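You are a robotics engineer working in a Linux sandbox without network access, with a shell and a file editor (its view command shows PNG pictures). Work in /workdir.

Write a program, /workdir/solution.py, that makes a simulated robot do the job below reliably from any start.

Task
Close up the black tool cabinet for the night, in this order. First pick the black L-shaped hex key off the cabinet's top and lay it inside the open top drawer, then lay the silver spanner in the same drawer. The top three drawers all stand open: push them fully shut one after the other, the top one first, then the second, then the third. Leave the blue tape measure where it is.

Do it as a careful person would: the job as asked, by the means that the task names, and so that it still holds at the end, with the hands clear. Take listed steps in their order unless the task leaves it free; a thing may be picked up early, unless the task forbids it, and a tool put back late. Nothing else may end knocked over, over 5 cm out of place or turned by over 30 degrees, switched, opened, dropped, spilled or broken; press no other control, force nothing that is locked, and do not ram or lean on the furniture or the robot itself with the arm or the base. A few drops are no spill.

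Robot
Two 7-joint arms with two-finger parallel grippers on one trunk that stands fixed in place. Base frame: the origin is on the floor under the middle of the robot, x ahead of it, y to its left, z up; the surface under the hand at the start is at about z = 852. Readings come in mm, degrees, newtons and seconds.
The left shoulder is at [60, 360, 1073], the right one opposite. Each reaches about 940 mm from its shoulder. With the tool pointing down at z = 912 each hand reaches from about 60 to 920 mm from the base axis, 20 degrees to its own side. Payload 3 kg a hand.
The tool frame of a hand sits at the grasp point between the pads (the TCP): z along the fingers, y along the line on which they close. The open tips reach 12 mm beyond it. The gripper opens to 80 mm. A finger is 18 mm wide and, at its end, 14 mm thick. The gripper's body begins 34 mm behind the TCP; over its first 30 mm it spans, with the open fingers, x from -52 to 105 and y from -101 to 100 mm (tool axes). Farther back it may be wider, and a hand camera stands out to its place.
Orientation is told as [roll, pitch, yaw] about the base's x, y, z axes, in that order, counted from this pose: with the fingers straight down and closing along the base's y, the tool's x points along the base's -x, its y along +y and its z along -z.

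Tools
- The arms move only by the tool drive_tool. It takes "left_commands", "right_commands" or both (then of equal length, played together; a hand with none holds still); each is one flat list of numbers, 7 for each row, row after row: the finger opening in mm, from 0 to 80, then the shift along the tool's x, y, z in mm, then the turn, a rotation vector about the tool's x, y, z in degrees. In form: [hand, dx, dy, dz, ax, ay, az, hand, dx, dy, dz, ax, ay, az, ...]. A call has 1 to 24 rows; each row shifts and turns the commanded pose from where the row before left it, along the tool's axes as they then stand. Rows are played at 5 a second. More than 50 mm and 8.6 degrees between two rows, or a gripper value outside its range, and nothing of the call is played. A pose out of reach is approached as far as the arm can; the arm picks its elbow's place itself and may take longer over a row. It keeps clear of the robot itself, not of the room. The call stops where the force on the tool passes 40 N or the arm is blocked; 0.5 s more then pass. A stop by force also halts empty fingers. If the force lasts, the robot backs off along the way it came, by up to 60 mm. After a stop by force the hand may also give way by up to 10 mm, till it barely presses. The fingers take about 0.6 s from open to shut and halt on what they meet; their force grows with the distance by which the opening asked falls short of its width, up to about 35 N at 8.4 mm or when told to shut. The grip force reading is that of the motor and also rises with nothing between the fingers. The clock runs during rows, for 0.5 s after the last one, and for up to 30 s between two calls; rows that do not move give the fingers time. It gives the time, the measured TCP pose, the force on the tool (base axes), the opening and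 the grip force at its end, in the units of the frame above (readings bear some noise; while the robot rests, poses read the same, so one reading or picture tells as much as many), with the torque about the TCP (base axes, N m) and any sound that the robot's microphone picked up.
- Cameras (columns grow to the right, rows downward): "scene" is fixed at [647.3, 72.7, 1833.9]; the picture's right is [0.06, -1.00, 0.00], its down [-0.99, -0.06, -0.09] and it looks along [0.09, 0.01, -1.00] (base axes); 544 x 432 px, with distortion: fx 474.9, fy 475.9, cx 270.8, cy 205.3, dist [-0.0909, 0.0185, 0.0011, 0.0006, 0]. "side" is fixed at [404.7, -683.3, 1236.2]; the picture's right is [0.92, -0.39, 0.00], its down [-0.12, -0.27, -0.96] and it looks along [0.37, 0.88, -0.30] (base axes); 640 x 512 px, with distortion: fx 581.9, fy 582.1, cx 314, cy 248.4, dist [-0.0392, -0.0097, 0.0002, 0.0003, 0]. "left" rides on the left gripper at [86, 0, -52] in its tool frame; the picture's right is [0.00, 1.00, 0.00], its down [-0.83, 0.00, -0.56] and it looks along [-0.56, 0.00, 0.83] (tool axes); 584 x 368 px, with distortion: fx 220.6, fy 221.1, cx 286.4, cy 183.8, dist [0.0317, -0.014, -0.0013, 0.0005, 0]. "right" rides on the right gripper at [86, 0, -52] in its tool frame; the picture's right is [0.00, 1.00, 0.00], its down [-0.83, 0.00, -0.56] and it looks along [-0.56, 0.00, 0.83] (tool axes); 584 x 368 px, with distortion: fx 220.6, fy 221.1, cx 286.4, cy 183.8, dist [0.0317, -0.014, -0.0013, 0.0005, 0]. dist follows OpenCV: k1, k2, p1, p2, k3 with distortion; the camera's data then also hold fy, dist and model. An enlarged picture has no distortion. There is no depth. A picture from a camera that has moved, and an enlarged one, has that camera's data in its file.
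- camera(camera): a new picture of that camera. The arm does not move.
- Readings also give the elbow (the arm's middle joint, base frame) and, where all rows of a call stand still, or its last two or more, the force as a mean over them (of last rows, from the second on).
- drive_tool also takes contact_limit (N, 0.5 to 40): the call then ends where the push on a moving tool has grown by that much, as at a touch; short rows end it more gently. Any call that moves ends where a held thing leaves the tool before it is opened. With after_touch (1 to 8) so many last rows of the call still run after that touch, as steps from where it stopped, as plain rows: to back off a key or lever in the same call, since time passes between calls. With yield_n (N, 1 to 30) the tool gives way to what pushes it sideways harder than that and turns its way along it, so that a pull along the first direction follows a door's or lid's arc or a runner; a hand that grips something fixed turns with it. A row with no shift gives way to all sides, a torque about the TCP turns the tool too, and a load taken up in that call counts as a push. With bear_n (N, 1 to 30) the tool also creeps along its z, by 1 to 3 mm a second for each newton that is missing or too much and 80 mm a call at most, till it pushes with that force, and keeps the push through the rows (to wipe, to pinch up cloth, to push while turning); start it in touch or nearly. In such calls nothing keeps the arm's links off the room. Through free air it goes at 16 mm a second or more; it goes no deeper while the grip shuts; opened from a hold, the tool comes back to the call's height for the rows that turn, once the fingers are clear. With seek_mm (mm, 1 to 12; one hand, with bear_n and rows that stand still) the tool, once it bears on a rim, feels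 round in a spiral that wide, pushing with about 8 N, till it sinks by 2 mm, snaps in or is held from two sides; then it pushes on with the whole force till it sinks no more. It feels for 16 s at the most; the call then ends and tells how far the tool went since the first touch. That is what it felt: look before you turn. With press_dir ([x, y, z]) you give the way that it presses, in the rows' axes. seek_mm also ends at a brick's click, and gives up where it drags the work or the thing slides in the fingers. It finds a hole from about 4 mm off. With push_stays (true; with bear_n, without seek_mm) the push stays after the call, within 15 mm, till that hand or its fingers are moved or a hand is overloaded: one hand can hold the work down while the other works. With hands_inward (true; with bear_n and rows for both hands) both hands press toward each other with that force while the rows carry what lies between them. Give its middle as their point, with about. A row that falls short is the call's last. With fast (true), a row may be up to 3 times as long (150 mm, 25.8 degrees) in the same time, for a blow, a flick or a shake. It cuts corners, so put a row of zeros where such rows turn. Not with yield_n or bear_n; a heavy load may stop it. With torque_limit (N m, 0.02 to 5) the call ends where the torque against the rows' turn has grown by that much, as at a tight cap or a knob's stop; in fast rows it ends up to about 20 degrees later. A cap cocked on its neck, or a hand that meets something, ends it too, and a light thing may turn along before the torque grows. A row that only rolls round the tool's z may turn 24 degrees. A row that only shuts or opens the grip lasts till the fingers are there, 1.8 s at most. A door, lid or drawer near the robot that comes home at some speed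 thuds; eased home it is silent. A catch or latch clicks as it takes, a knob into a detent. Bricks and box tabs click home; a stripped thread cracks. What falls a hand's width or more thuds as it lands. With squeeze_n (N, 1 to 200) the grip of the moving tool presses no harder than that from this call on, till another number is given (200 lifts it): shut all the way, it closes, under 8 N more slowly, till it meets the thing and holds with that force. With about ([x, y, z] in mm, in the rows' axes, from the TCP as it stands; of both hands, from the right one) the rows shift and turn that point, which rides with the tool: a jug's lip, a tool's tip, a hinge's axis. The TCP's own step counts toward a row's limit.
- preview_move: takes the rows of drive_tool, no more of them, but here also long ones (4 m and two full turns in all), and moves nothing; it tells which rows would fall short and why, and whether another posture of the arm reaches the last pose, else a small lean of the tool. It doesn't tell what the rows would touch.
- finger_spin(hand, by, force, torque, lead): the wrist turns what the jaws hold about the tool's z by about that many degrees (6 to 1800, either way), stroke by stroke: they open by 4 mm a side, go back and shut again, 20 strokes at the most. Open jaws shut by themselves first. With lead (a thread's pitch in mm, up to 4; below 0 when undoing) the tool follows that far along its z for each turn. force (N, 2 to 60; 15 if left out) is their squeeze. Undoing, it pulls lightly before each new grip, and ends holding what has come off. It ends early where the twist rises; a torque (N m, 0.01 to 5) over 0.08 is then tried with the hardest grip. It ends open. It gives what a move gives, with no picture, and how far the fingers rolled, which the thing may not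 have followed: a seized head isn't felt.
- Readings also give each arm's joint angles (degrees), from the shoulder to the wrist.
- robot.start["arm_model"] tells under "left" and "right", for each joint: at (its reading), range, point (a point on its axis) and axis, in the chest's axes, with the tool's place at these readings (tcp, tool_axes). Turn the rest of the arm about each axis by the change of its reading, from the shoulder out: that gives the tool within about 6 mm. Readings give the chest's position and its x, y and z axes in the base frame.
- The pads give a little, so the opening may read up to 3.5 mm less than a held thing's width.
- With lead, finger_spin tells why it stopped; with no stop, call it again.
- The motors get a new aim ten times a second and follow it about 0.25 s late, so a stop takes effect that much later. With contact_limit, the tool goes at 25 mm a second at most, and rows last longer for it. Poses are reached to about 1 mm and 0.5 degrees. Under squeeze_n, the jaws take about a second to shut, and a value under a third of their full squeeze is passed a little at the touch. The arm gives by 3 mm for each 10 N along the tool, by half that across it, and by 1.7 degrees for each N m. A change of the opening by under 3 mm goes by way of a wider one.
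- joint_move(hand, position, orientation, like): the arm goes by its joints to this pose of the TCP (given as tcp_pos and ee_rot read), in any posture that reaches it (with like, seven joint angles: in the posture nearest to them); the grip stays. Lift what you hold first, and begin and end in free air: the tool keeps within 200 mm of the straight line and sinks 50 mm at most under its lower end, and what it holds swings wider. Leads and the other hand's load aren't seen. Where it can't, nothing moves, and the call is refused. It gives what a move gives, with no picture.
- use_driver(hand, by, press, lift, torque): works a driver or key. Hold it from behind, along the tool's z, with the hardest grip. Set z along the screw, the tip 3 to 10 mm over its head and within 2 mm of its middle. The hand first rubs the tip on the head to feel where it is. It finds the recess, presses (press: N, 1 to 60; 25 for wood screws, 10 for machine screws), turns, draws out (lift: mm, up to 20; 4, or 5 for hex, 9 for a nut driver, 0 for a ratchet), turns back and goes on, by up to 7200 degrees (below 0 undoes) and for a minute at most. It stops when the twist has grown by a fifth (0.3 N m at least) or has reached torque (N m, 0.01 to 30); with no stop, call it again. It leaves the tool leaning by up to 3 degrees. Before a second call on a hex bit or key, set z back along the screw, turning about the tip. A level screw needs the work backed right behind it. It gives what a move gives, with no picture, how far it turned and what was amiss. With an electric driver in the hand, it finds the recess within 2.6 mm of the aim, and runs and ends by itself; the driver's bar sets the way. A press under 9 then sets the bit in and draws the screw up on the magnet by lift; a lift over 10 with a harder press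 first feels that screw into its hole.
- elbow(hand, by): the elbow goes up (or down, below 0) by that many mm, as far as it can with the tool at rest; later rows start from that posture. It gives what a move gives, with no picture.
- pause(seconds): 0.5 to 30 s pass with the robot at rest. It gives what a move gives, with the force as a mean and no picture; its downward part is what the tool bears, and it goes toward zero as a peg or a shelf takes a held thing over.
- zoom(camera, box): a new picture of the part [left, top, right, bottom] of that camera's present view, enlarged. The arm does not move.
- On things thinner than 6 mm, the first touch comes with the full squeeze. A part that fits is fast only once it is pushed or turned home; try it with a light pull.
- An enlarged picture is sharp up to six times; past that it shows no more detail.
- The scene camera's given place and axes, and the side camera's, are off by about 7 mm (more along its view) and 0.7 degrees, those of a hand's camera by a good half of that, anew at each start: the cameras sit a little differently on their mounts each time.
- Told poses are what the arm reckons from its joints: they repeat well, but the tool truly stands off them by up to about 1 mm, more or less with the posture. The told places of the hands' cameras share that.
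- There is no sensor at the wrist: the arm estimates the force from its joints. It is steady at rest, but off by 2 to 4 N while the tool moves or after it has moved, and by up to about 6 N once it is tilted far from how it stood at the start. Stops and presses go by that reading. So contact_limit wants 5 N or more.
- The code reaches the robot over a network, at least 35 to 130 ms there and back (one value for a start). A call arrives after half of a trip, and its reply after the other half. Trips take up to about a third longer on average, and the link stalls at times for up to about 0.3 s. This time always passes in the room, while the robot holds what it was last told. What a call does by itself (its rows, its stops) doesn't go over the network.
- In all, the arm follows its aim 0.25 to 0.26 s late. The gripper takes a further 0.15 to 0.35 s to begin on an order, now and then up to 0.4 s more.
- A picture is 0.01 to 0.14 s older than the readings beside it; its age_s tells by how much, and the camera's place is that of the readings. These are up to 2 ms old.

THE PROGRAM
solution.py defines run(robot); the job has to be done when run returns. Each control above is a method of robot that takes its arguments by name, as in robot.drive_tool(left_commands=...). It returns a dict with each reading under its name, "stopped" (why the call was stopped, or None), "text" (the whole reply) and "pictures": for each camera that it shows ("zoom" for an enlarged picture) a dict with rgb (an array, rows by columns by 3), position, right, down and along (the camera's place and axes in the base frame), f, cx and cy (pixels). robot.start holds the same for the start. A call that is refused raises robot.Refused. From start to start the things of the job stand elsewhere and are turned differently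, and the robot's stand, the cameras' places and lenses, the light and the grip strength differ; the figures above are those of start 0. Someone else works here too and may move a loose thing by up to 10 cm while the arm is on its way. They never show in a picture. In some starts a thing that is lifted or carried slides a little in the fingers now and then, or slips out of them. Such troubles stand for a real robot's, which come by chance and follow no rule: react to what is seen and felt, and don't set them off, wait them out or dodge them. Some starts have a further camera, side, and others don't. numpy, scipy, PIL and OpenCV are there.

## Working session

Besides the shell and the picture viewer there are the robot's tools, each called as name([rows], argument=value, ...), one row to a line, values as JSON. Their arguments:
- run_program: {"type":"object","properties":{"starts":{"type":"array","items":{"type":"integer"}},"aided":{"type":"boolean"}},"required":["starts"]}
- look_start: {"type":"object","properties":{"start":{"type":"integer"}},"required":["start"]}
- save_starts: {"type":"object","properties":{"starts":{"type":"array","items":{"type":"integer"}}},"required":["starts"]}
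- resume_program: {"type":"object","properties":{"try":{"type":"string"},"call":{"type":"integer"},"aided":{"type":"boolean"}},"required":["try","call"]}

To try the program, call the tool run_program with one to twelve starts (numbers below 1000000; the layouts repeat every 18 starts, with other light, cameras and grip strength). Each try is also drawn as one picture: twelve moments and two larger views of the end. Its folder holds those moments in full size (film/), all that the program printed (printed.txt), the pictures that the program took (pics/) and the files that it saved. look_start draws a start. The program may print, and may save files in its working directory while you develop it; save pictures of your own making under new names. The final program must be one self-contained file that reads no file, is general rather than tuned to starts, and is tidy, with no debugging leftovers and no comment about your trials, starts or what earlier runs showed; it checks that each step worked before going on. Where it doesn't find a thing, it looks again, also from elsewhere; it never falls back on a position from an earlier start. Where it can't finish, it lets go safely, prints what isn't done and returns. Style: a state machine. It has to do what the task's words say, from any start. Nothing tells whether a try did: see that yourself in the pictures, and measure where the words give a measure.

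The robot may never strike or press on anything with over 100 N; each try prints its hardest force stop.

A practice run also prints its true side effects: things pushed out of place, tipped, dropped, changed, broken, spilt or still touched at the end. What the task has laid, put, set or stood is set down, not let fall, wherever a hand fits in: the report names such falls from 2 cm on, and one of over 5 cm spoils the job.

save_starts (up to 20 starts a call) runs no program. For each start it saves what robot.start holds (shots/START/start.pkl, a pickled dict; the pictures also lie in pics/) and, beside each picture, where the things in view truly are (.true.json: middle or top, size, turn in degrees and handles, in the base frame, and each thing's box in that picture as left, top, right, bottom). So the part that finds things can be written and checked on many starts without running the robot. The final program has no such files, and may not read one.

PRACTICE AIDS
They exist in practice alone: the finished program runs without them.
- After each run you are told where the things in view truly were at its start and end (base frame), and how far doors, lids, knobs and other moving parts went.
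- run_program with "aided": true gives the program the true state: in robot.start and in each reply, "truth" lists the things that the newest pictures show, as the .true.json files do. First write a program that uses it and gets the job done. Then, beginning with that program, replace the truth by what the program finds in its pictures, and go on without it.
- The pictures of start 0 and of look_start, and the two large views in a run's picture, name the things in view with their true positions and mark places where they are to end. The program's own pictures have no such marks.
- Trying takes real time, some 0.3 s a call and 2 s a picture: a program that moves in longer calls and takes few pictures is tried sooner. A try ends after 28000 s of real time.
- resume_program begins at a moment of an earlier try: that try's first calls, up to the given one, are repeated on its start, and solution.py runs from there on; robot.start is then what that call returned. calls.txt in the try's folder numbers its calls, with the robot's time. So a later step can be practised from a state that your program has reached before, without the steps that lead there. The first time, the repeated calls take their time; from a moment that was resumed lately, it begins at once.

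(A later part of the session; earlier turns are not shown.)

```bash
cd /workdir/dev; ls -la . src; cat build.sh; cat src/00_head.py src/10_geom.py
```

```text
.:
total 4220
drwxr-xr-x 3 agent agent    4096 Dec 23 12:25 .
drwxr-xr-x 7 agent agent    4096 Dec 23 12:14 ..
-rwxr-xr-x 1 agent agent      51 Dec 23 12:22 build.sh
-rw-r--r-- 1 agent agent    1462 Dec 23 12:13 common.py
-rw-r--r-- 1 agent agent    8815 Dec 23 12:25 exp1.py
-rw-r--r-- 1 agent agent 1402473 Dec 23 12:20 m1.png
-rw-r--r-- 1 agent agent 2812111 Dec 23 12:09 m2.png
-rw-r--r-- 1 agent agent    1672 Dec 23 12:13 mlib.py
-rw-r--r-- 1 agent agent     510 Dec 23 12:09 mont.py
-rw-r--r-- 1 agent agent    1067 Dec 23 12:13 rect.py
-rw-r--r-- 1 agent agent    1404 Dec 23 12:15 rect2.py
-rw-r--r-- 1 agent agent     324 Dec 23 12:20 rect3.py
-rw-r--r-- 1 agent agent     461 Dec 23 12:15 show.py
-rw-r--r-- 1 agent agent   33706 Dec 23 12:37 sol.py
drwxr-xr-x 2 agent agent    4096 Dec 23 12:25 src
-rw-r--r-- 1 agent agent     619 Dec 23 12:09 summ.py
-rw-r--r-- 1 agent agent    1430 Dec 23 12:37 tplan.py

src:
total 52
drwxr-xr-x 2 agent agent  4096 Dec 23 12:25 .
drwxr-xr-x 3 agent agent  4096 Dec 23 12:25 ..
-rw-r--r-- 1 agent agent   586 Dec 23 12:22 00_head.py
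-rw-r--r-- 1 agent agent 12713 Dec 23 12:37 10_geom.py
-rw-r--r-- 1 agent agent 15748 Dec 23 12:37 20_plan.py
-rw-r--r-- 1 agent agent  4659 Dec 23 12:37 40_rig.py
#!/bin/bash
cd /workdir/dev; cat src/*.py > sol.py
"""Lay the hex key and the spanner in the tool cabinet's top drawer, then shut three drawers.

Lengths are in mm and angles in degrees. Plans are made in the cabinet's frame: a runs from the
middle of its face into it, b to the left, z up from the floor. A hand pose is (a, b, z, yaw, pitch):
the fingers always close along a level line, and with a positive pitch the hand's camera is uppermost.
"""
import itertools
from dataclasses import dataclass, field

import cv2
import numpy as np
from scipy.optimize import least_squares, minimize
from scipy.spatial.transform import Rotation

# ---------------------------------------------------------------- the robot and the things

HANDS = ("left", "right")
SIDE = {"left": 1.0, "right": -1.0}
WRIST_BACK, WRIST_OUT = 207.0, 88.0      # the wrist centre, behind the TCP and off the tool's axis
STRETCH = (300.0, 711.0)                 # usable distances from the shoulder to the wrist centre
TWIST = (-190.0, 100.0)                  # usable angles of the last joint
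TOOL_DOWN = np.diag([-1.0, 1.0, -1.0])

DEPTH, HALF_WIDTH, TOP_Z, RIM_Z, RIM = 460.0, 340.0, 960.0, 975.0, 8.0
FLOOR_Z, WALL_Z, PANEL_Z, HANDLE_Z = 852.0, 906.0, 930.0, 924.0    # of the top drawer
HALF_DRAWER, HALF_PANEL, HALF_HANDLE = 302.0, 318.0, 295.0
PANEL, HANDLE, LIP, DRAWER_STEP = 18.0, 34.0, 24.0, 93.5
DRAWERS = ("top", "second", "third")
TRAVEL_Z = 1110.0


@dataclass(frozen=True)
class Shape:
    """A loose thing: rectangles (x0, x1, y0, y1) in its own frame, and where it can be pinched."""
    name: str
    parts: tuple
    height: float
    balance: tuple = (0.0, 0.0)
    holds: tuple = ()                    # (x, y, direction of the bar, its width)


KEY = Shape("hex key", ((-4.5, 104.5, -4.5, 4.5), (-4.5, 4.5, 4.5, 40.5)), 9.0, (37.0, 6.0),
            tuple((x, 0.0, 0.0, 9.0) for x in (24, 34, 44, 56, 68, 80, 92))
            + ((0.0, 26.0, 90.0, 9.0), (0.0, 32.0, 90.0, 9.0)))
SPANNER = Shape("spanner", ((-65.0, 58.0, -7.0, 7.0), (58.0, 87.0, -15.0, 15.0), (-87.0, -65.0, -11.0, 11.0)),
                9.0, (2.0, 0.0), tuple((x, 0.0, 0.0, 13.0) for x in (-52, -39, -26, -13, 0, 13, 26, 42)))
TAPE = Shape("tape measure", ((-37.0, 37.0, -18.0, 18.0),), 67.0)


def turn(points, angle):
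    """Turn points about the vertical; they may have two or more coordinates."""
    points = np.array(points, float)
    c, s = np.cos(np.radians(angle)), np.sin(np.radians(angle))
    x, y = points[..., 0].copy(), points[..., 1].copy()
    points[..., 0], points[..., 1] = c * x - s * y, s * x + c * y
    return points


def wrap(angle):
    return (angle + 180.0) % 360.0 - 180.0


def unit(vectors):
    return vectors / np.linalg.norm(vectors, axis=-1, keepdims=True)


def box(a0, a1, b0, b1, z0, z1):
    """A solid as (middle, half sizes, yaw)."""
    return [(a0 + a1) / 2, (b0 + b1) / 2, (z0 + z1) / 2, abs(a1 - a0) / 2, abs(b1 - b0) / 2, (z1 - z0) / 2, 0.0]


def balls(xs, ys, zs, radius):
    return [(x, y, z, radius) for x in xs for y in ys for z in zs]


def clearance(spheres, solids):
    """The least distance between spheres (x, y, z, radius) and solids; below zero they overlap."""
    spheres, solids = np.reshape(spheres, (-1, 4)), np.reshape(solids, (-1, 7))
    if not len(solids):
        return np.inf
    offsets = np.abs(turn(spheres[:, None, :3] - solids[:, :3], -solids[:, 6])) - solids[:, 3:6]
    distance = np.linalg.norm(np.maximum(offsets, 0.0), axis=2) + np.minimum(offsets.max(axis=2), 0.0)
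    return float((distance - spheres[:, 3:]).min())


@dataclass
class Thing:
    """A shape lying somewhere in the cabinet's frame."""
    shape: Shape
    at: np.ndarray
    yaw: float
    z: float = TOP_Z
    mirror: float = 1.0
    score: float = 0.0

    def spot(self, points):
        return self.at + turn(np.asarray(points, float) * (1.0, self.mirror), self.yaw)

    @property
    def middle(self):
        return self.spot(self.shape.balance)

    def moved(self, pivot, shift, angle):
        return Thing(self.shape, pivot + shift + turn(self.at - pivot, angle), self.yaw + angle, self.z, self.mirror)

    def solids(self):
        half = self.shape.height / 2
        return [[*self.spot(((x0 + x1) / 2, (y0 + y1) / 2)), self.z + half, (x1 - x0) / 2, (y1 - y0) / 2, half, self.yaw]
                for x0, x1, y0, y1 in self.shape.parts]

    def spheres(self):
        radius = 4.0
        points = self.spot([point for x0, x1, y0, y1 in self.shape.parts for point in itertools.product(
            np.linspace(x0 + radius, x1 - radius, int((x1 - x0) / 8) + 1),
            np.linspace(y0 + radius, y1 - radius, int((y1 - y0) / 8) + 1))])
        return np.c_[points, np.full(len(points), self.z + self.shape.height / 2), np.full(len(points), radius)]


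BODY = np.array(
    balls((-10, 10), np.linspace(-92, 92, 15), (-44,), 10.0)
    + balls((-17, 17), np.linspace(-91, 91, 11), (-62, -80, -98), 12.0)
    + balls((-47, -33), (-11, 0, 11), (-49, -62, -75), 5.5)
    + [(94, 0, -66, 20.0), (75, 0, -75, 6.0), (60, 0, -82, 6.0), (45, 0, -88, 6.0)]
    + balls((0,), (0,), (-140, -175, -210, -250), 46.0) + balls((-14, 14), (-66, 66), (-130,), 23.0))


def finger_spheres(opening):
    half = opening / 2
    return np.array([ball for side in (-1, 1) for ball in (
        balls((-7, 0, 7), side * (half + np.array([2, 7, 12])), (10, 4, -2), 2.0)
        + balls((-5, 5), (side * (half + 12),), (-9,), 5.0)
        + balls((-5, 5), (side * (half + 17),), (-18,), 5.5)
        + balls((-5, 5), (side * (half + 20),), (-28,), 6.0))])


def tool_axes(pose):
    """The tool's x, y and z as columns."""
    cy, sy = np.cos(np.radians(pose[3])), np.sin(np.radians(pose[3]))
    cp, sp = np.cos(np.radians(pose[4])), np.sin(np.radians(pose[4]))
    return np.array([[-cy * cp, -sy, -cy * sp], [-sy * cp, cy, -sy * sp], [sp, 0.0, -cp]])


def carried(spheres, pose):
    """Spheres given in the tool's frame, where they are at a pose."""
    return np.c_[pose[:3] + spheres[:, :3] @ tool_axes(pose).T, spheres[:, 3]]


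def in_hand(spheres, pose):
    return np.c_[(spheres[:, :3] - pose[:3]) @ tool_axes(pose), spheres[:, 3]]


def tip_drop(pitch):
    """How far the fingertips' lowest edge hangs under the TCP."""
    return 12.0 * np.cos(np.radians(pitch)) + 9.0 * abs(np.sin(np.radians(pitch)))


def shifted(pose, a=0.0, b=0.0, z=0.0):
    return pose + np.array([a, b, z, 0.0, 0.0])


def backed(pose, distance):
    """The pose drawn back along the fingers."""
    return shifted(pose, *(-distance * tool_axes(pose)[:, 2]))


def between(poses, step, turn_step):
    """The poses on the straight way through the given ones, the first left out."""
    way = []
    for start, end in zip(poses, poses[1:]):
        change = end - start
        count = int(max(1, np.ceil(np.linalg.norm(change[:3]) / step), np.ceil(np.hypot(*change[3:]) / turn_step)))
        way += [start + change * (i + 1) / count for i in range(count)]
    return way


@dataclass
class Cabinet:
    """Where the cabinet stands in the base frame and how far its drawers are out."""
    at: np.ndarray
    yaw: float
    out: list = field(default_factory=lambda: [0.0, 0.0, 0.0])

    def to_base(self, points):
        return turn(points, self.yaw) + np.append(self.at, 0.0)

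    def from_base(self, points):
        return turn(np.asarray(points) - np.append(self.at, 0.0), -self.yaw)

    def drawer_solids(self, index):
        out, down = self.out[index], index * DRAWER_STEP
        return [box(-out, PANEL - out, -HALF_PANEL, HALF_PANEL, PANEL_Z - DRAWER_STEP - down, PANEL_Z - down),
                box(-out - HANDLE, -out, -HALF_HANDLE, HALF_HANDLE, HANDLE_Z - LIP - down, HANDLE_Z - down),
                box(-out, 1.0, -HALF_DRAWER, HALF_DRAWER, FLOOR_Z - 8.0 - down, FLOOR_Z - down),
                *(box(-out, 1.0, side * (HALF_DRAWER - 4.0), side * HALF_DRAWER, FLOOR_Z - down, WALL_Z - down)
                  for side in (-1, 1))]

    def solids(self):
        """The cabinet, and the space behind and beside it, where other furniture stands."""
        return [box(0.0, DEPTH, -HALF_WIDTH, HALF_WIDTH, 0.0, TOP_Z),
                box(0.0, RIM, -HALF_WIDTH, HALF_WIDTH, TOP_Z - 20.0, RIM_Z),
                box(DEPTH - RIM, DEPTH + 500.0, -2000.0, 2000.0, 0.0, 2500.0),
                box(-HANDLE, 0.0, -HALF_HANDLE, HALF_HANDLE, 0.0, HANDLE_Z - 3 * DRAWER_STEP),
                *(box(0.0, DEPTH, side * (HALF_WIDTH - RIM), side * HALF_WIDTH, TOP_Z - 20.0, RIM_Z) for side in (-1, 1)),
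                *(box(-20.0, DEPTH, side * 600.0, side * 2000.0, 0.0, 2500.0) for side in (-1, 1)),
                *(solid for index in range(3) for solid in self.drawer_solids(index))]


class Arm:
    """One arm's kinematics in the cabinet's frame: quick estimates of its reach, and its full postures."""

    def __init__(self, hand, start, cabinet):
        model, chest = start["arm_model"][hand], np.array(start["chest axes"])
        self.hand, self.side, self.ahead = hand, SIDE[hand], -cabinet.yaw
        self.home, self.limits = np.array(model["at"]), np.array(model["range"])
        self.points = cabinet.from_base(start["chest position"] + np.array([*model["point"], model["tcp"]]) @ chest)
        self.axes = unit(turn(np.array([*model["axis"], *model["tool_axes"]]) @ chest, -cabinet.yaw))
        self.shoulder = self.points[0]

    def stretch(self, pose):
        along = tool_axes(pose)[:, 2]
        to_shoulder = self.shoulder - pose[:3] + WRIST_BACK * along
        axial = to_shoulder @ along
        return float(np.hypot(axial, np.linalg.norm(to_shoulder - axial * along) - WRIST_OUT))

    def bearing(self, pose):
        a, b, _ = backed(pose, WRIST_BACK)[:3] - self.shoulder
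        return self.ahead + wrap(np.degrees(np.arctan2(b, a)) - self.ahead)

    def twist(self, pose):
        return self.side * (pose[3] - self.bearing(pose))

    def unwound(self, pose, twist=sum(TWIST) / 2):
        """The same pose with its yaw counted so that the last joint is nearest to this twist."""
        turns = np.round((twist - self.twist(pose)) / 360.0)
        return pose + np.array([0.0, 0.0, 0.0, 360.0 * self.side * turns, 0.0])

    def allows(self, pose):
        return STRETCH[0] <= self.stretch(pose) <= STRETCH[1] and TWIST[0] <= self.twist(pose) <= TWIST[1]

    def spheres(self, pose):
        """The hand without its fingers, and the wrist."""
        along = tool_axes(pose)[:, 2]
        inward = turn((-1.0, 0.0, 0.0), self.bearing(pose))
        inward = unit(inward - (inward @ along) * along)
        wrist, across = pose[:3] - WRIST_BACK * along + WRIST_OUT * inward, np.cross(along, inward)
        return np.r_[carried(BODY, pose), [[*(wrist + offset * across), 48.0] for offset in (-45.0, 0.0, 45.0)]]

    def chain(self, joints):
        """A point and the axis of each joint, followed by the TCP and the tool's axes."""
        points, axes = self.points.copy(), self.axes.copy()
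        turns = Rotation.from_rotvec(self.axes[:7] * (np.asarray(joints) - self.home)[:, None], degrees=True).as_matrix()
        for i in range(6, -1, -1):
            points[i + 1:] = points[i] + (points[i + 1:] - points[i]) @ turns[i].T
            axes[i + 1:] = axes[i + 1:] @ turns[i].T
        return points, axes

    def links(self, joints):
        """Spheres round the upper arm, the elbow, the forearm and the wrist."""
        points, axes = self.chain(joints)
        back = axes[4] * np.sign(axes[4] @ (points[3] - points[4]))
        return np.array([[*(points[0] + share * (points[2] - points[0])), 72.0] for share in (0.0, 0.33, 0.67, 1.0)]
                        + [[*(points[3] + offset * axes[3]), 62.0] for offset in (-55.0, 55.0)]
                        + [[*(points[4] + distance * back), 62.0] for distance in (130.0, 210.0, 290.0, 370.0)]
                        + [[*(points[4] + distance * back + offset * axes[5]), 50.0]
                           for distance in (0.0, 90.0) for offset in (-80.0, 0.0, 80.0)])

    def posture(self, pose, swivel, seed=None):
        """Joint angles for a pose, with the elbow swung sideways from the top by about swivel; else None."""
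        if seed is None:
            seed = (-self.side * (self.bearing(pose) - self.ahead),
                    (self.stretch(pose) - 480.0) / 4, 0.0, 100.0, 0.0, 60.0 - abs(pose[4]), self.twist(pose))
        joints, wanted = np.array(seed, float), tool_axes(pose)
        ease = np.diag([0.0, 0.0, 20.0, 0.0, 10.0, 0.0, 0.0])
        for _ in range(40):
            points, axes = self.chain(joints)
            error = np.r_[pose[:3] - points[7], 300.0 * Rotation.from_matrix(wanted @ axes[7:]).as_rotvec()]
            jacobian = np.r_[np.cross(axes[:7], points[7] - points[:7]).T, 300.0 * axes[:7].T]
            lean = np.r_[np.cross(axes[:3], axes[3])[:, 2], np.zeros(4)]
            step = np.degrees(np.linalg.lstsq(
                np.r_[10.0 * jacobian, [100.0 * lean], ease, 15.0 * np.eye(7)],
                np.r_[10.0 * error, 100.0 * (np.sin(np.radians(swivel)) - axes[3, 2]), -ease @ np.radians(joints), np.zeros(7)],
                rcond=None)[0])
            joints = np.clip(joints + step * min(1.0, 20.0 / np.abs(step).max()), *(self.limits + (6.0, -6.0)).T)
            if np.abs(step).max() < 0.3:
                break
        return joints if np.linalg.norm(error) < 5.0 else None
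```

```bash
cd /workdir/dev; cat src/20_plan.py src/40_rig.py
```

```text
# ---------------------------------------------------------------- planning

BODY_ROOM, FINGER_ROOM, LOAD_ROOM, ARM_ROOM = 5.0, 2.0, 6.0, 20.0
HOVER_UP, HOVER_BACK = 24.0, 75.0
RELEASE, PUSH_RUN_UP = 22.0, 30.0


@dataclass
class Touch:
    """How a hand takes hold of a thing, and its way on from there."""
    hand: str
    pose: np.ndarray
    thing: Thing
    cost: float
    width: float = 0.0                    # of the bar between the fingers; 0 for a press from above
    opening: float = 0.0
    swivel: float = 0.0
    way: list = None

    @property
    def above(self):
        return shifted(self.pose, z=HOVER_UP)

    @property
    def hover(self):
        return backed(self.above, HOVER_BACK)

    @property
    def approach(self):
        return [self.hover, backed(self.above, HOVER_BACK / 2), self.above, self.pose]

    @property
    def load(self):
        return in_hand(self.thing.spheres(), self.pose)

    def resembles(self, other):
        change = np.abs(self.pose - other.pose)
        return self.hand == other.hand and np.linalg.norm(change[:3]) < 25.0 and change[3:].max() < 13.0


class Planner:
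    """Finds poses and ways that the arms reach and that keep clear of the cabinet and the things."""

    def __init__(self, cabinet, arms, others):
        self.cabinet, self.arms = cabinet, arms
        self.loose = [solid for thing in others for solid in thing.solids()]
        self.solids = np.array(cabinet.solids() + self.loose)

    def standing_on(self, z):
        """The solids that rise above a surface."""
        return self.solids[self.solids[:, 2] + self.solids[:, 5] > z + 1.0]

    def room(self, hand, pose, opening, load=None):
        """The clearance of a hand in free air, with what it holds."""
        spheres = [self.arms[hand].spheres(pose), carried(finger_spheres(opening), pose)]
        if load is not None:
            spheres.append(carried(load, pose))
        return clearance(np.vstack(spheres), self.solids)

    def passable(self, hand, poses, opening, load=None, room=LOAD_ROOM):
        way = between(poses, 20.0, 8.0)
        return (all(self.arms[hand].allows(pose) for pose in way)
                and all(self.room(hand, pose, opening, load) >= room for pose in way))

    def elbow(self, hand, poses):
        """The swivel that takes the arm best through the poses, and its cost; None if none does."""
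        arm, best = self.arms[hand], None
        for swivel in (0.0, -15.0, 15.0, -30.0, 30.0):
            joints, cost = None, 0.0
            for pose in poses:
                joints = arm.posture(pose, swivel, joints)
                room = -np.inf if joints is None else clearance(arm.links(joints), self.solids)
                if room < ARM_ROOM:
                    break
                slack = np.abs(arm.limits - joints[:, None]).min()
                cost = max(cost, 0.1 * abs(swivel) + 0.25 * max(0.0, 80.0 - room) + 0.5 * max(0.0, 20.0 - slack))
            else:
                if best is None or cost < best[1]:
                    best = swivel, cost
            if best and best[1] <= 0.1 * (abs(swivel) + 15.0):
                break
        return best

    def route(self, hand, start, end, opening):
        """Waypoints for an empty hand: straight if that is clear, else upright over everything."""
        arm = self.arms[hand]

        def raised(pose):
            return shifted(pose, z=max(0.0, TRAVEL_Z - pose[2]))

        def overhead(pose):
            high = raised(pose) * (1.0, 1.0, 1.0, 1.0, 0.0)
            while arm.stretch(high) > STRETCH[1] - 40.0:
                high = shifted(high, *(10.0 * unit(arm.shoulder[:2] - high[:2])))
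            return high

        room = min(30.0, self.room(hand, start, opening) - 1.0, self.room(hand, end, opening) - 1.0)
        for middle in ([], [np.array([*end[:2], *start[2:]])], [np.array([*start[:2], *end[2:]])],
                       [overhead(start)], [overhead(end)], [raised(start)], [raised(end)],
                       [overhead(start), overhead(end)], [overhead(start), raised(end)], [raised(start), overhead(end)],
                       [raised(start), raised(end)]):
            if self.passable(hand, [start, *middle, end], opening, room=room):
                return [*middle, end]
        return [raised(start), overhead(start), overhead(end), raised(end), end]

    def ranked(self, touches, steps, like, most):
        """The best few touches that pass all the steps; each step may add to their cost."""
        good = []
        for touch in sorted(touches, key=lambda each: each.cost):
            bound = good[0].cost + 6.0 if good else np.inf
            if touch.cost > bound or len(good) == most:
                break
            if (like is None or touch.resembles(like)) and all(step(touch) and touch.cost < bound for step in steps):
                good = sorted(good + [touch], key=lambda each: each.cost)
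        return good

    def fit_body(self, touch):
        arm = self.arms[touch.hand]
        if not all(arm.allows(pose) for pose in touch.approach):
            return False
        room = clearance(np.vstack([arm.spheres(pose) for pose in touch.approach]), self.solids)
        touch.cost += 1.5 * max(0.0, 14.0 - room)
        return room >= BODY_ROOM

    def fit_elbow(self, touch):
        found = self.elbow(touch.hand, [touch.hover, touch.pose, touch.way[-1]])
        if found:
            touch.swivel, touch.cost = found[0], touch.cost + found[1]
        return bool(found)

    # ------------------------------------------------------------ lifting a thing into the drawer

    def picks(self, thing, like=None, most=10):
        """Pinches by which a thing can be lifted and laid in the drawer, best first."""
        touches = []
        for (x, y, direction, width), arm, flip, pitch in itertools.product(
                thing.shape.holds, self.arms.values(), (0.0, 180.0), np.arange(-20.0, 31.0, 5.0)):
            spot = thing.spot((x, y))
            offset = np.linalg.norm(spot - thing.middle)
            pose = arm.unwound(np.array([*spot, thing.z + tip_drop(pitch), thing.yaw + direction + flip, pitch]))
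            if offset < 45.0 and arm.allows(pose):
                cost = (0.5 * abs(pitch) + 0.25 * offset + 0.002 * offset ** 2
                        + 0.25 * max(0.0, arm.stretch(pose) - 680.0) + 0.03 * abs(arm.twist(pose)))
                touches.append(Touch(arm.hand, pose, thing, cost, width))
        return self.ranked(touches, (self.fit_body, self.fit_fingers, self.fit_carry, self.fit_elbow), like, most)

    def fit_fingers(self, touch):
        """Give a pinch the opening that leaves its fingers the most room."""
        around, best = self.standing_on(touch.thing.z), -np.inf
        near = np.r_[around, touch.thing.solids()]
        for opening in touch.width + np.array([4, 6, 8, 11, 15, 20, 26, 34]):
            fingers = [carried(finger_spheres(opening), pose) for pose in touch.approach[2:]]
            if clearance(fingers[-1], around) < 0.5:
                break
            room = min(12.0, clearance(np.vstack(fingers), near))
            if room > best:
                best, touch.opening = room, opening
        touch.cost += 0.25 * (12.0 - best) ** 2
        return best >= FINGER_ROOM and self.passable(touch.hand, touch.approach[:3], touch.opening, room=3.0)

    def fit_carry(self, touch):
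        found = self.carry_way(touch.hand, touch.pose, touch.load, touch.width)
        if found:
            touch.way, touch.cost = found[0], touch.cost + found[1]
        return bool(found)

    def carry_way(self, hand, start, load, width):
        """The lowest clear way from a pose to a berth, and its cost; None if there is none."""
        for cost, berth in itertools.islice(self.berths(hand, start, load, width), 8):
            for lift in (32.0, 55.0, 85.0):
                height = TOP_Z + tip_drop(start[4]) + lift
                up, over = shifted(start, z=height - start[2]), shifted(berth, z=height - berth[2])
                for way in ([up, over], [up, np.array([*over[:3], *up[3:]]), over]):
                    if self.passable(hand, way, width, load):
                        return [*way, berth], cost + 0.1 * (lift - 32.0)
        return None

    def berths(self, hand, start, load, width):
        """Poses that lay the load on the drawer's floor, best first, each with its cost."""
        arm, pitch = self.arms[hand], start[4]
        gap, found = self.cabinet.out[0] - PANEL, []
        low = np.r_[finger_spheres(width + RELEASE), load]
        for yaw in np.arange(0.0, 360.0, 6.0):
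            pose = np.array([0.0, 0.0, FLOOR_Z + tip_drop(pitch), yaw, pitch])
            a, _, z, radius = carried(np.r_[BODY, low], pose).T
            inner = (a + radius)[z - radius < RIM_Z + 5.0].max()
            outer = (a - radius)[z - radius < PANEL_Z + 5.0].min()
            spare = (gap - inner + outer) / 2
            if spare < LOAD_ROOM:
                continue
            for b in np.arange(-200.0, 201.0, 40.0):
                berth = arm.unwound(shifted(pose, -inner - spare, b))
                if arm.allows(berth):
                    found.append((2.0 * max(0.0, 18.0 - spare) + 0.04 * abs(berth[3] - start[3]) + 0.015 * abs(b - start[1])
                                  + 0.01 * abs(b) + 0.1 * max(0.0, abs(arm.stretch(berth) - 550.0) - 110.0), spare, berth))
        around, laid = self.standing_on(FLOOR_Z), [solid for solid in self.loose if solid[2] < TOP_Z]
        for cost, spare, berth in sorted(found, key=lambda each: each[0])[:150]:
            needed = max(LOAD_ROOM, min(spare, 14.0) - 2.0)
            if (clearance(carried(low, berth), laid) > 30.0 and clearance(carried(low, berth), around) >= needed
                    and clearance(arm.spheres(berth), self.solids) >= needed):
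                yield cost, berth

    # ------------------------------------------------------------ sliding a thing to where it can be lifted

    def slides(self, thing, like=None):
        """Presses with shut fingertips on a thing's back, which draw it to a better place, best first."""
        touches = []
        tips = [(0.0, x) for x in (-6.0, 0.0, 6.0)] + [(pitch, -9.0 * np.sign(pitch)) for pitch in (-20.0, 20.0, 30.0, 40.0, 48.0)]
        for (x, y, direction, _), arm, yaw, (pitch, tip) in itertools.product(
                thing.shape.holds, self.arms.values(), np.arange(0.0, 360.0, 15.0), tips):
            spot = thing.spot((x, y))
            pose = np.array([*spot, thing.z + thing.shape.height, thing.yaw + direction + yaw, pitch])
            pose = arm.unwound(shifted(pose, *(-tool_axes(pose) @ (tip, 0.0, 12.0))))
            if arm.allows(pose):
                lengthwise = abs(np.sin(np.radians(yaw))) ** 4 if tip else 0.0
                cost = (0.3 * abs(pitch) + 0.3 * np.linalg.norm(spot - thing.middle) + 15.0 * lengthwise
                        + 0.4 * max(0.0, arm.stretch(pose) - 680.0) + 0.03 * abs(arm.twist(pose)))
                touches.append(Touch(arm.hand, pose, thing, cost))
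        havens = self.havens(thing)
        return self.ranked(touches, (self.fit_body, lambda touch: self.fit_slide(touch, havens), self.fit_elbow), like, 6)

    def havens(self, thing):
        """Some places on the top from which the thing could be lifted, as (cost, thing lying there)."""
        x, y, direction, _ = min(thing.shape.holds, key=lambda hold: np.hypot(*np.subtract(hold[:2], thing.shape.balance)))
        around, tall, found = self.standing_on(TOP_Z), [solid for solid in self.loose if solid[2] > RIM_Z], []
        for a, b, angle in itertools.product(np.arange(50.0, 260.0, 20.0), np.arange(-280.0, 281.0, 35.0), (0.0, -25.0, 25.0)):
            there = thing.moved(thing.middle, (a, b) - thing.middle, angle)
            spot = there.spot((x, y))
            lean = next((pitch for pitch in (0.0, 5.0, 10.0, 15.0, 20.0, 25.0) for arm in self.arms.values() for flip in (0.0, 180.0)
                         if arm.stretch(np.array([*spot, TOP_Z + 13.0, there.yaw + direction + flip, pitch])) < 690.0), None)
            if lean is None or clearance(there.spheres(), around) < 20.0:
                continue
            swept = [thing.moved(thing.middle, share * (there.middle - thing.middle), share * angle).spheres()
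                     for share in np.linspace(0.1, 1.0, 10)]
            tight = min(12.0, clearance(np.vstack(swept), around))
            if tight > min(5.0, clearance(thing.spheres(), around)):
                ball = [*spot, TOP_Z + 5.0, 0.0]
                found.append((0.6 * lean + 0.6 * max(0.0, 55.0 - clearance(ball, around)) + 0.15 * max(0.0, 130.0 - clearance(ball, tall))
                              + 0.03 * np.linalg.norm(there.middle - thing.middle) + 0.15 * abs(angle) + (12.0 - tight), there))
        return list(itertools.islice((haven for haven in sorted(found, key=lambda each: each[0])[:20] if self.picks(haven[1], most=1)), 6))

    def fit_slide(self, touch, havens):
        arm, fingers, around = self.arms[touch.hand], finger_spheres(0.0), self.standing_on(TOP_Z)
        if clearance(np.vstack([carried(fingers, pose) for pose in touch.approach]), around) < 3.0:
            return False
        for cost, there in havens:
            angle = there.yaw - touch.thing.yaw
            end = np.array([*(there.middle + turn(touch.pose[:2] - touch.thing.middle, angle)), *(touch.pose[2:] + (0.0, angle, 0.0))])
            way = between([touch.pose, end, shifted(end, z=HOVER_UP), backed(shifted(end, z=HOVER_UP), HOVER_BACK)], 15.0, 6.0)
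            if (all(arm.allows(pose) for pose in way)
                    and all(clearance(carried(fingers, pose), around) > 3.0 and clearance(arm.spheres(pose), self.solids) > BODY_ROOM
                            for pose in way)):
                touch.way, touch.cost = [end], touch.cost + cost
                return True
        return False

    # ------------------------------------------------------------ pushing a drawer

    def pushes(self, index, hand_at_work):
        """Ways to push a drawer by its handle, as (hand, swivel, start, end), best first."""
        shut = Cabinet(self.cabinet.at, self.cabinet.yaw, [0.0 if i == index else out for i, out in enumerate(self.cabinet.out)])
        solids, lip_z, found = shut.solids() + self.loose, HANDLE_Z - LIP / 2 - index * DRAWER_STEP, []
        for arm, b, yaw, pitch in itertools.product(self.arms.values(), np.arange(-200.0, 201.0, 50.0), (0.0, -12.0, 12.0), (-35.0, -45.0, -55.0)):
            end = np.array([-HANDLE, b, lip_z, yaw, pitch])
            tips = np.array([(-9.0, y, 12.0) for y in (-14.0, 14.0)]) @ tool_axes(end).T
            end = shifted(end, -tips[:, 0].max(), 0.0, -tips[0, 2])
            start = shifted(end, -self.cabinet.out[index] - PUSH_RUN_UP)
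            if not (arm.allows(start) and arm.allows(end)):
                continue
            room = min(clearance(arm.spheres(end), solids), clearance(arm.spheres(start), self.solids))
            if room > BODY_ROOM + 3.0:
                found.append((0.03 * abs(b) + 0.3 * abs(yaw) + 0.1 * abs(arm.twist(start)) + 0.8 * max(0.0, 20.0 - room)
                              + 0.1 * max(0.0, 480.0 - arm.stretch(start), arm.stretch(end) - 640.0)
                              + 6.0 * (arm.hand != hand_at_work), arm.hand, start, end))
        good = []
        for cost, hand, start, end in sorted(found, key=lambda each: each[0]):
            if len(good) >= 4 and cost > good[3][0]:
                break
            elbow = self.elbow(hand, [start, (start + end) / 2, end])
            if elbow:
                good = sorted(good + [(cost + elbow[1], hand, elbow[0], start, end)], key=lambda each: each[0])
        return [push[1:] for push in good[:4]]


# ---------------------------------------------------------------- moving

class Rig:
    """The robot's calls, with poses in the cabinet's frame."""

    def __init__(self, robot):
        self.robot = robot
        self.now = dict(robot.start)
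        self.cabinet, self.arms = None, {}
        self.opening = {hand: 80.0 for hand in HANDS}

    def refer_to(self, cabinet):
        self.cabinet = cabinet
        self.arms = {hand: Arm(hand, self.robot.start, cabinet) for hand in HANDS}

    def call(self, name, **arguments):
        reply = getattr(self.robot, name)(**arguments)
        self.now.update(reply)
        return reply

    def rest(self, seconds=0.5):
        self.call("pause", seconds=seconds)

    def frame(self, hand):
        """The measured TCP and tool axes in the base frame."""
        turned = Rotation.from_euler("xyz", self.now[f"{hand}_ee_rot"], degrees=True)
        return np.array(self.now[f"{hand}_tcp_pos"], float), turned.as_matrix() @ TOOL_DOWN

    def pose(self, hand):
        position, axes = self.frame(hand)
        yaw, pitch = np.degrees([np.arctan2(-axes[0, 1], axes[1, 1]), np.arctan2(axes[2, 0], -axes[2, 2])])
        pose = np.array([*self.cabinet.from_base(position), yaw - self.cabinet.yaw, pitch])
        return self.arms[hand].unwound(pose, self.joints(hand)[6])

    def joints(self, hand):
        return np.array(self.now[f"{hand}_joint angles"], float)

    def gap(self, hand):
        return self.now[f"{hand}_finger_gap"]

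    def force(self, hand):
        return turn(self.now[f"{hand}_wrist_force"], -self.cabinet.yaw)

    def rows(self, hand, poses):
        position, axes = self.frame(hand)
        rows = []
        for pose in poses:
            to_position, to_axes = self.cabinet.to_base(pose[:3]), turn(tool_axes(pose).T, self.cabinet.yaw).T
            rows.append([self.opening[hand], *((to_position - position) @ axes),
                         *Rotation.from_matrix(axes.T @ to_axes).as_rotvec(degrees=True)])
            position, axes = to_position, to_axes
        return np.array(rows)

    def reaches(self, hand, waypoints):
        """Whether the robot itself expects to get along this way."""
        for step in (120.0, 250.0, 2000.0):
            rows = self.rows(hand, between([self.pose(hand), *waypoints], step, step / 4))
            if len(rows) <= 24:
                break
        try:
            reply = self.robot.preview_move(**{f"{hand}_commands": rows.ravel().tolist()})
        except self.robot.Refused:
            return True
        return "fall short" not in reply["text"]

    def follow(self, hand, poses, **options):
        """Drive through the poses, one a row; tells why it stopped early, else None."""
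        rows = self.rows(hand, poses)
        for part in np.array_split(rows, -(-len(rows) // 24)):
            stopped = self.call("drive_tool", **{f"{hand}_commands": part.ravel().tolist()}, **options)["stopped"]
            if stopped:
                return stopped
        return None

    def move(self, hand, waypoints, step=35.0, turn_step=7.0, **options):
        return self.follow(hand, between([self.pose(hand), *waypoints], step, turn_step), **options)

    def swing(self, hand, pose, swivel):
        """Go to a nearby pose by the joints, which settles where the elbow is."""
        joints = self.arms[hand].posture(pose, swivel)
        if joints is not None:
            axes = turn(tool_axes(pose).T, self.cabinet.yaw).T
            try:
                return self.call("joint_move", hand=hand, position=self.cabinet.to_base(pose[:3]).tolist(), like=joints.tolist(),
                                 orientation=Rotation.from_matrix(axes @ TOOL_DOWN).as_euler("xyz", degrees=True).tolist())["stopped"]
            except self.robot.Refused:
                pass
        return self.move(hand, [pose])

    def miss(self, hand, pose):
        """How far the hand is from a pose, a degree counted as 2 mm."""
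        error = self.pose(hand) - pose
        return float(np.linalg.norm([*error[:3], 2.0 * wrap(error[3]), 2.0 * error[4]]))

    def trim(self, hand, pose, within=1.8):
        """Let the arm come to rest and take out what it lacks of a pose; False if it is far off."""
        for _ in range(2):
            self.rest()
            if not within < self.miss(hand, pose) < 25.0:
                break
            self.move(hand, [pose], step=4.0, turn_step=2.0)
        return self.miss(hand, pose) < 4.0

    def grip(self, hand, opening):
        self.opening[hand] = float(np.clip(opening, 0.0, 80.0))
        self.call("drive_tool", **{f"{hand}_commands": [self.opening[hand], 0, 0, 0, 0, 0, 0] * 3})
```

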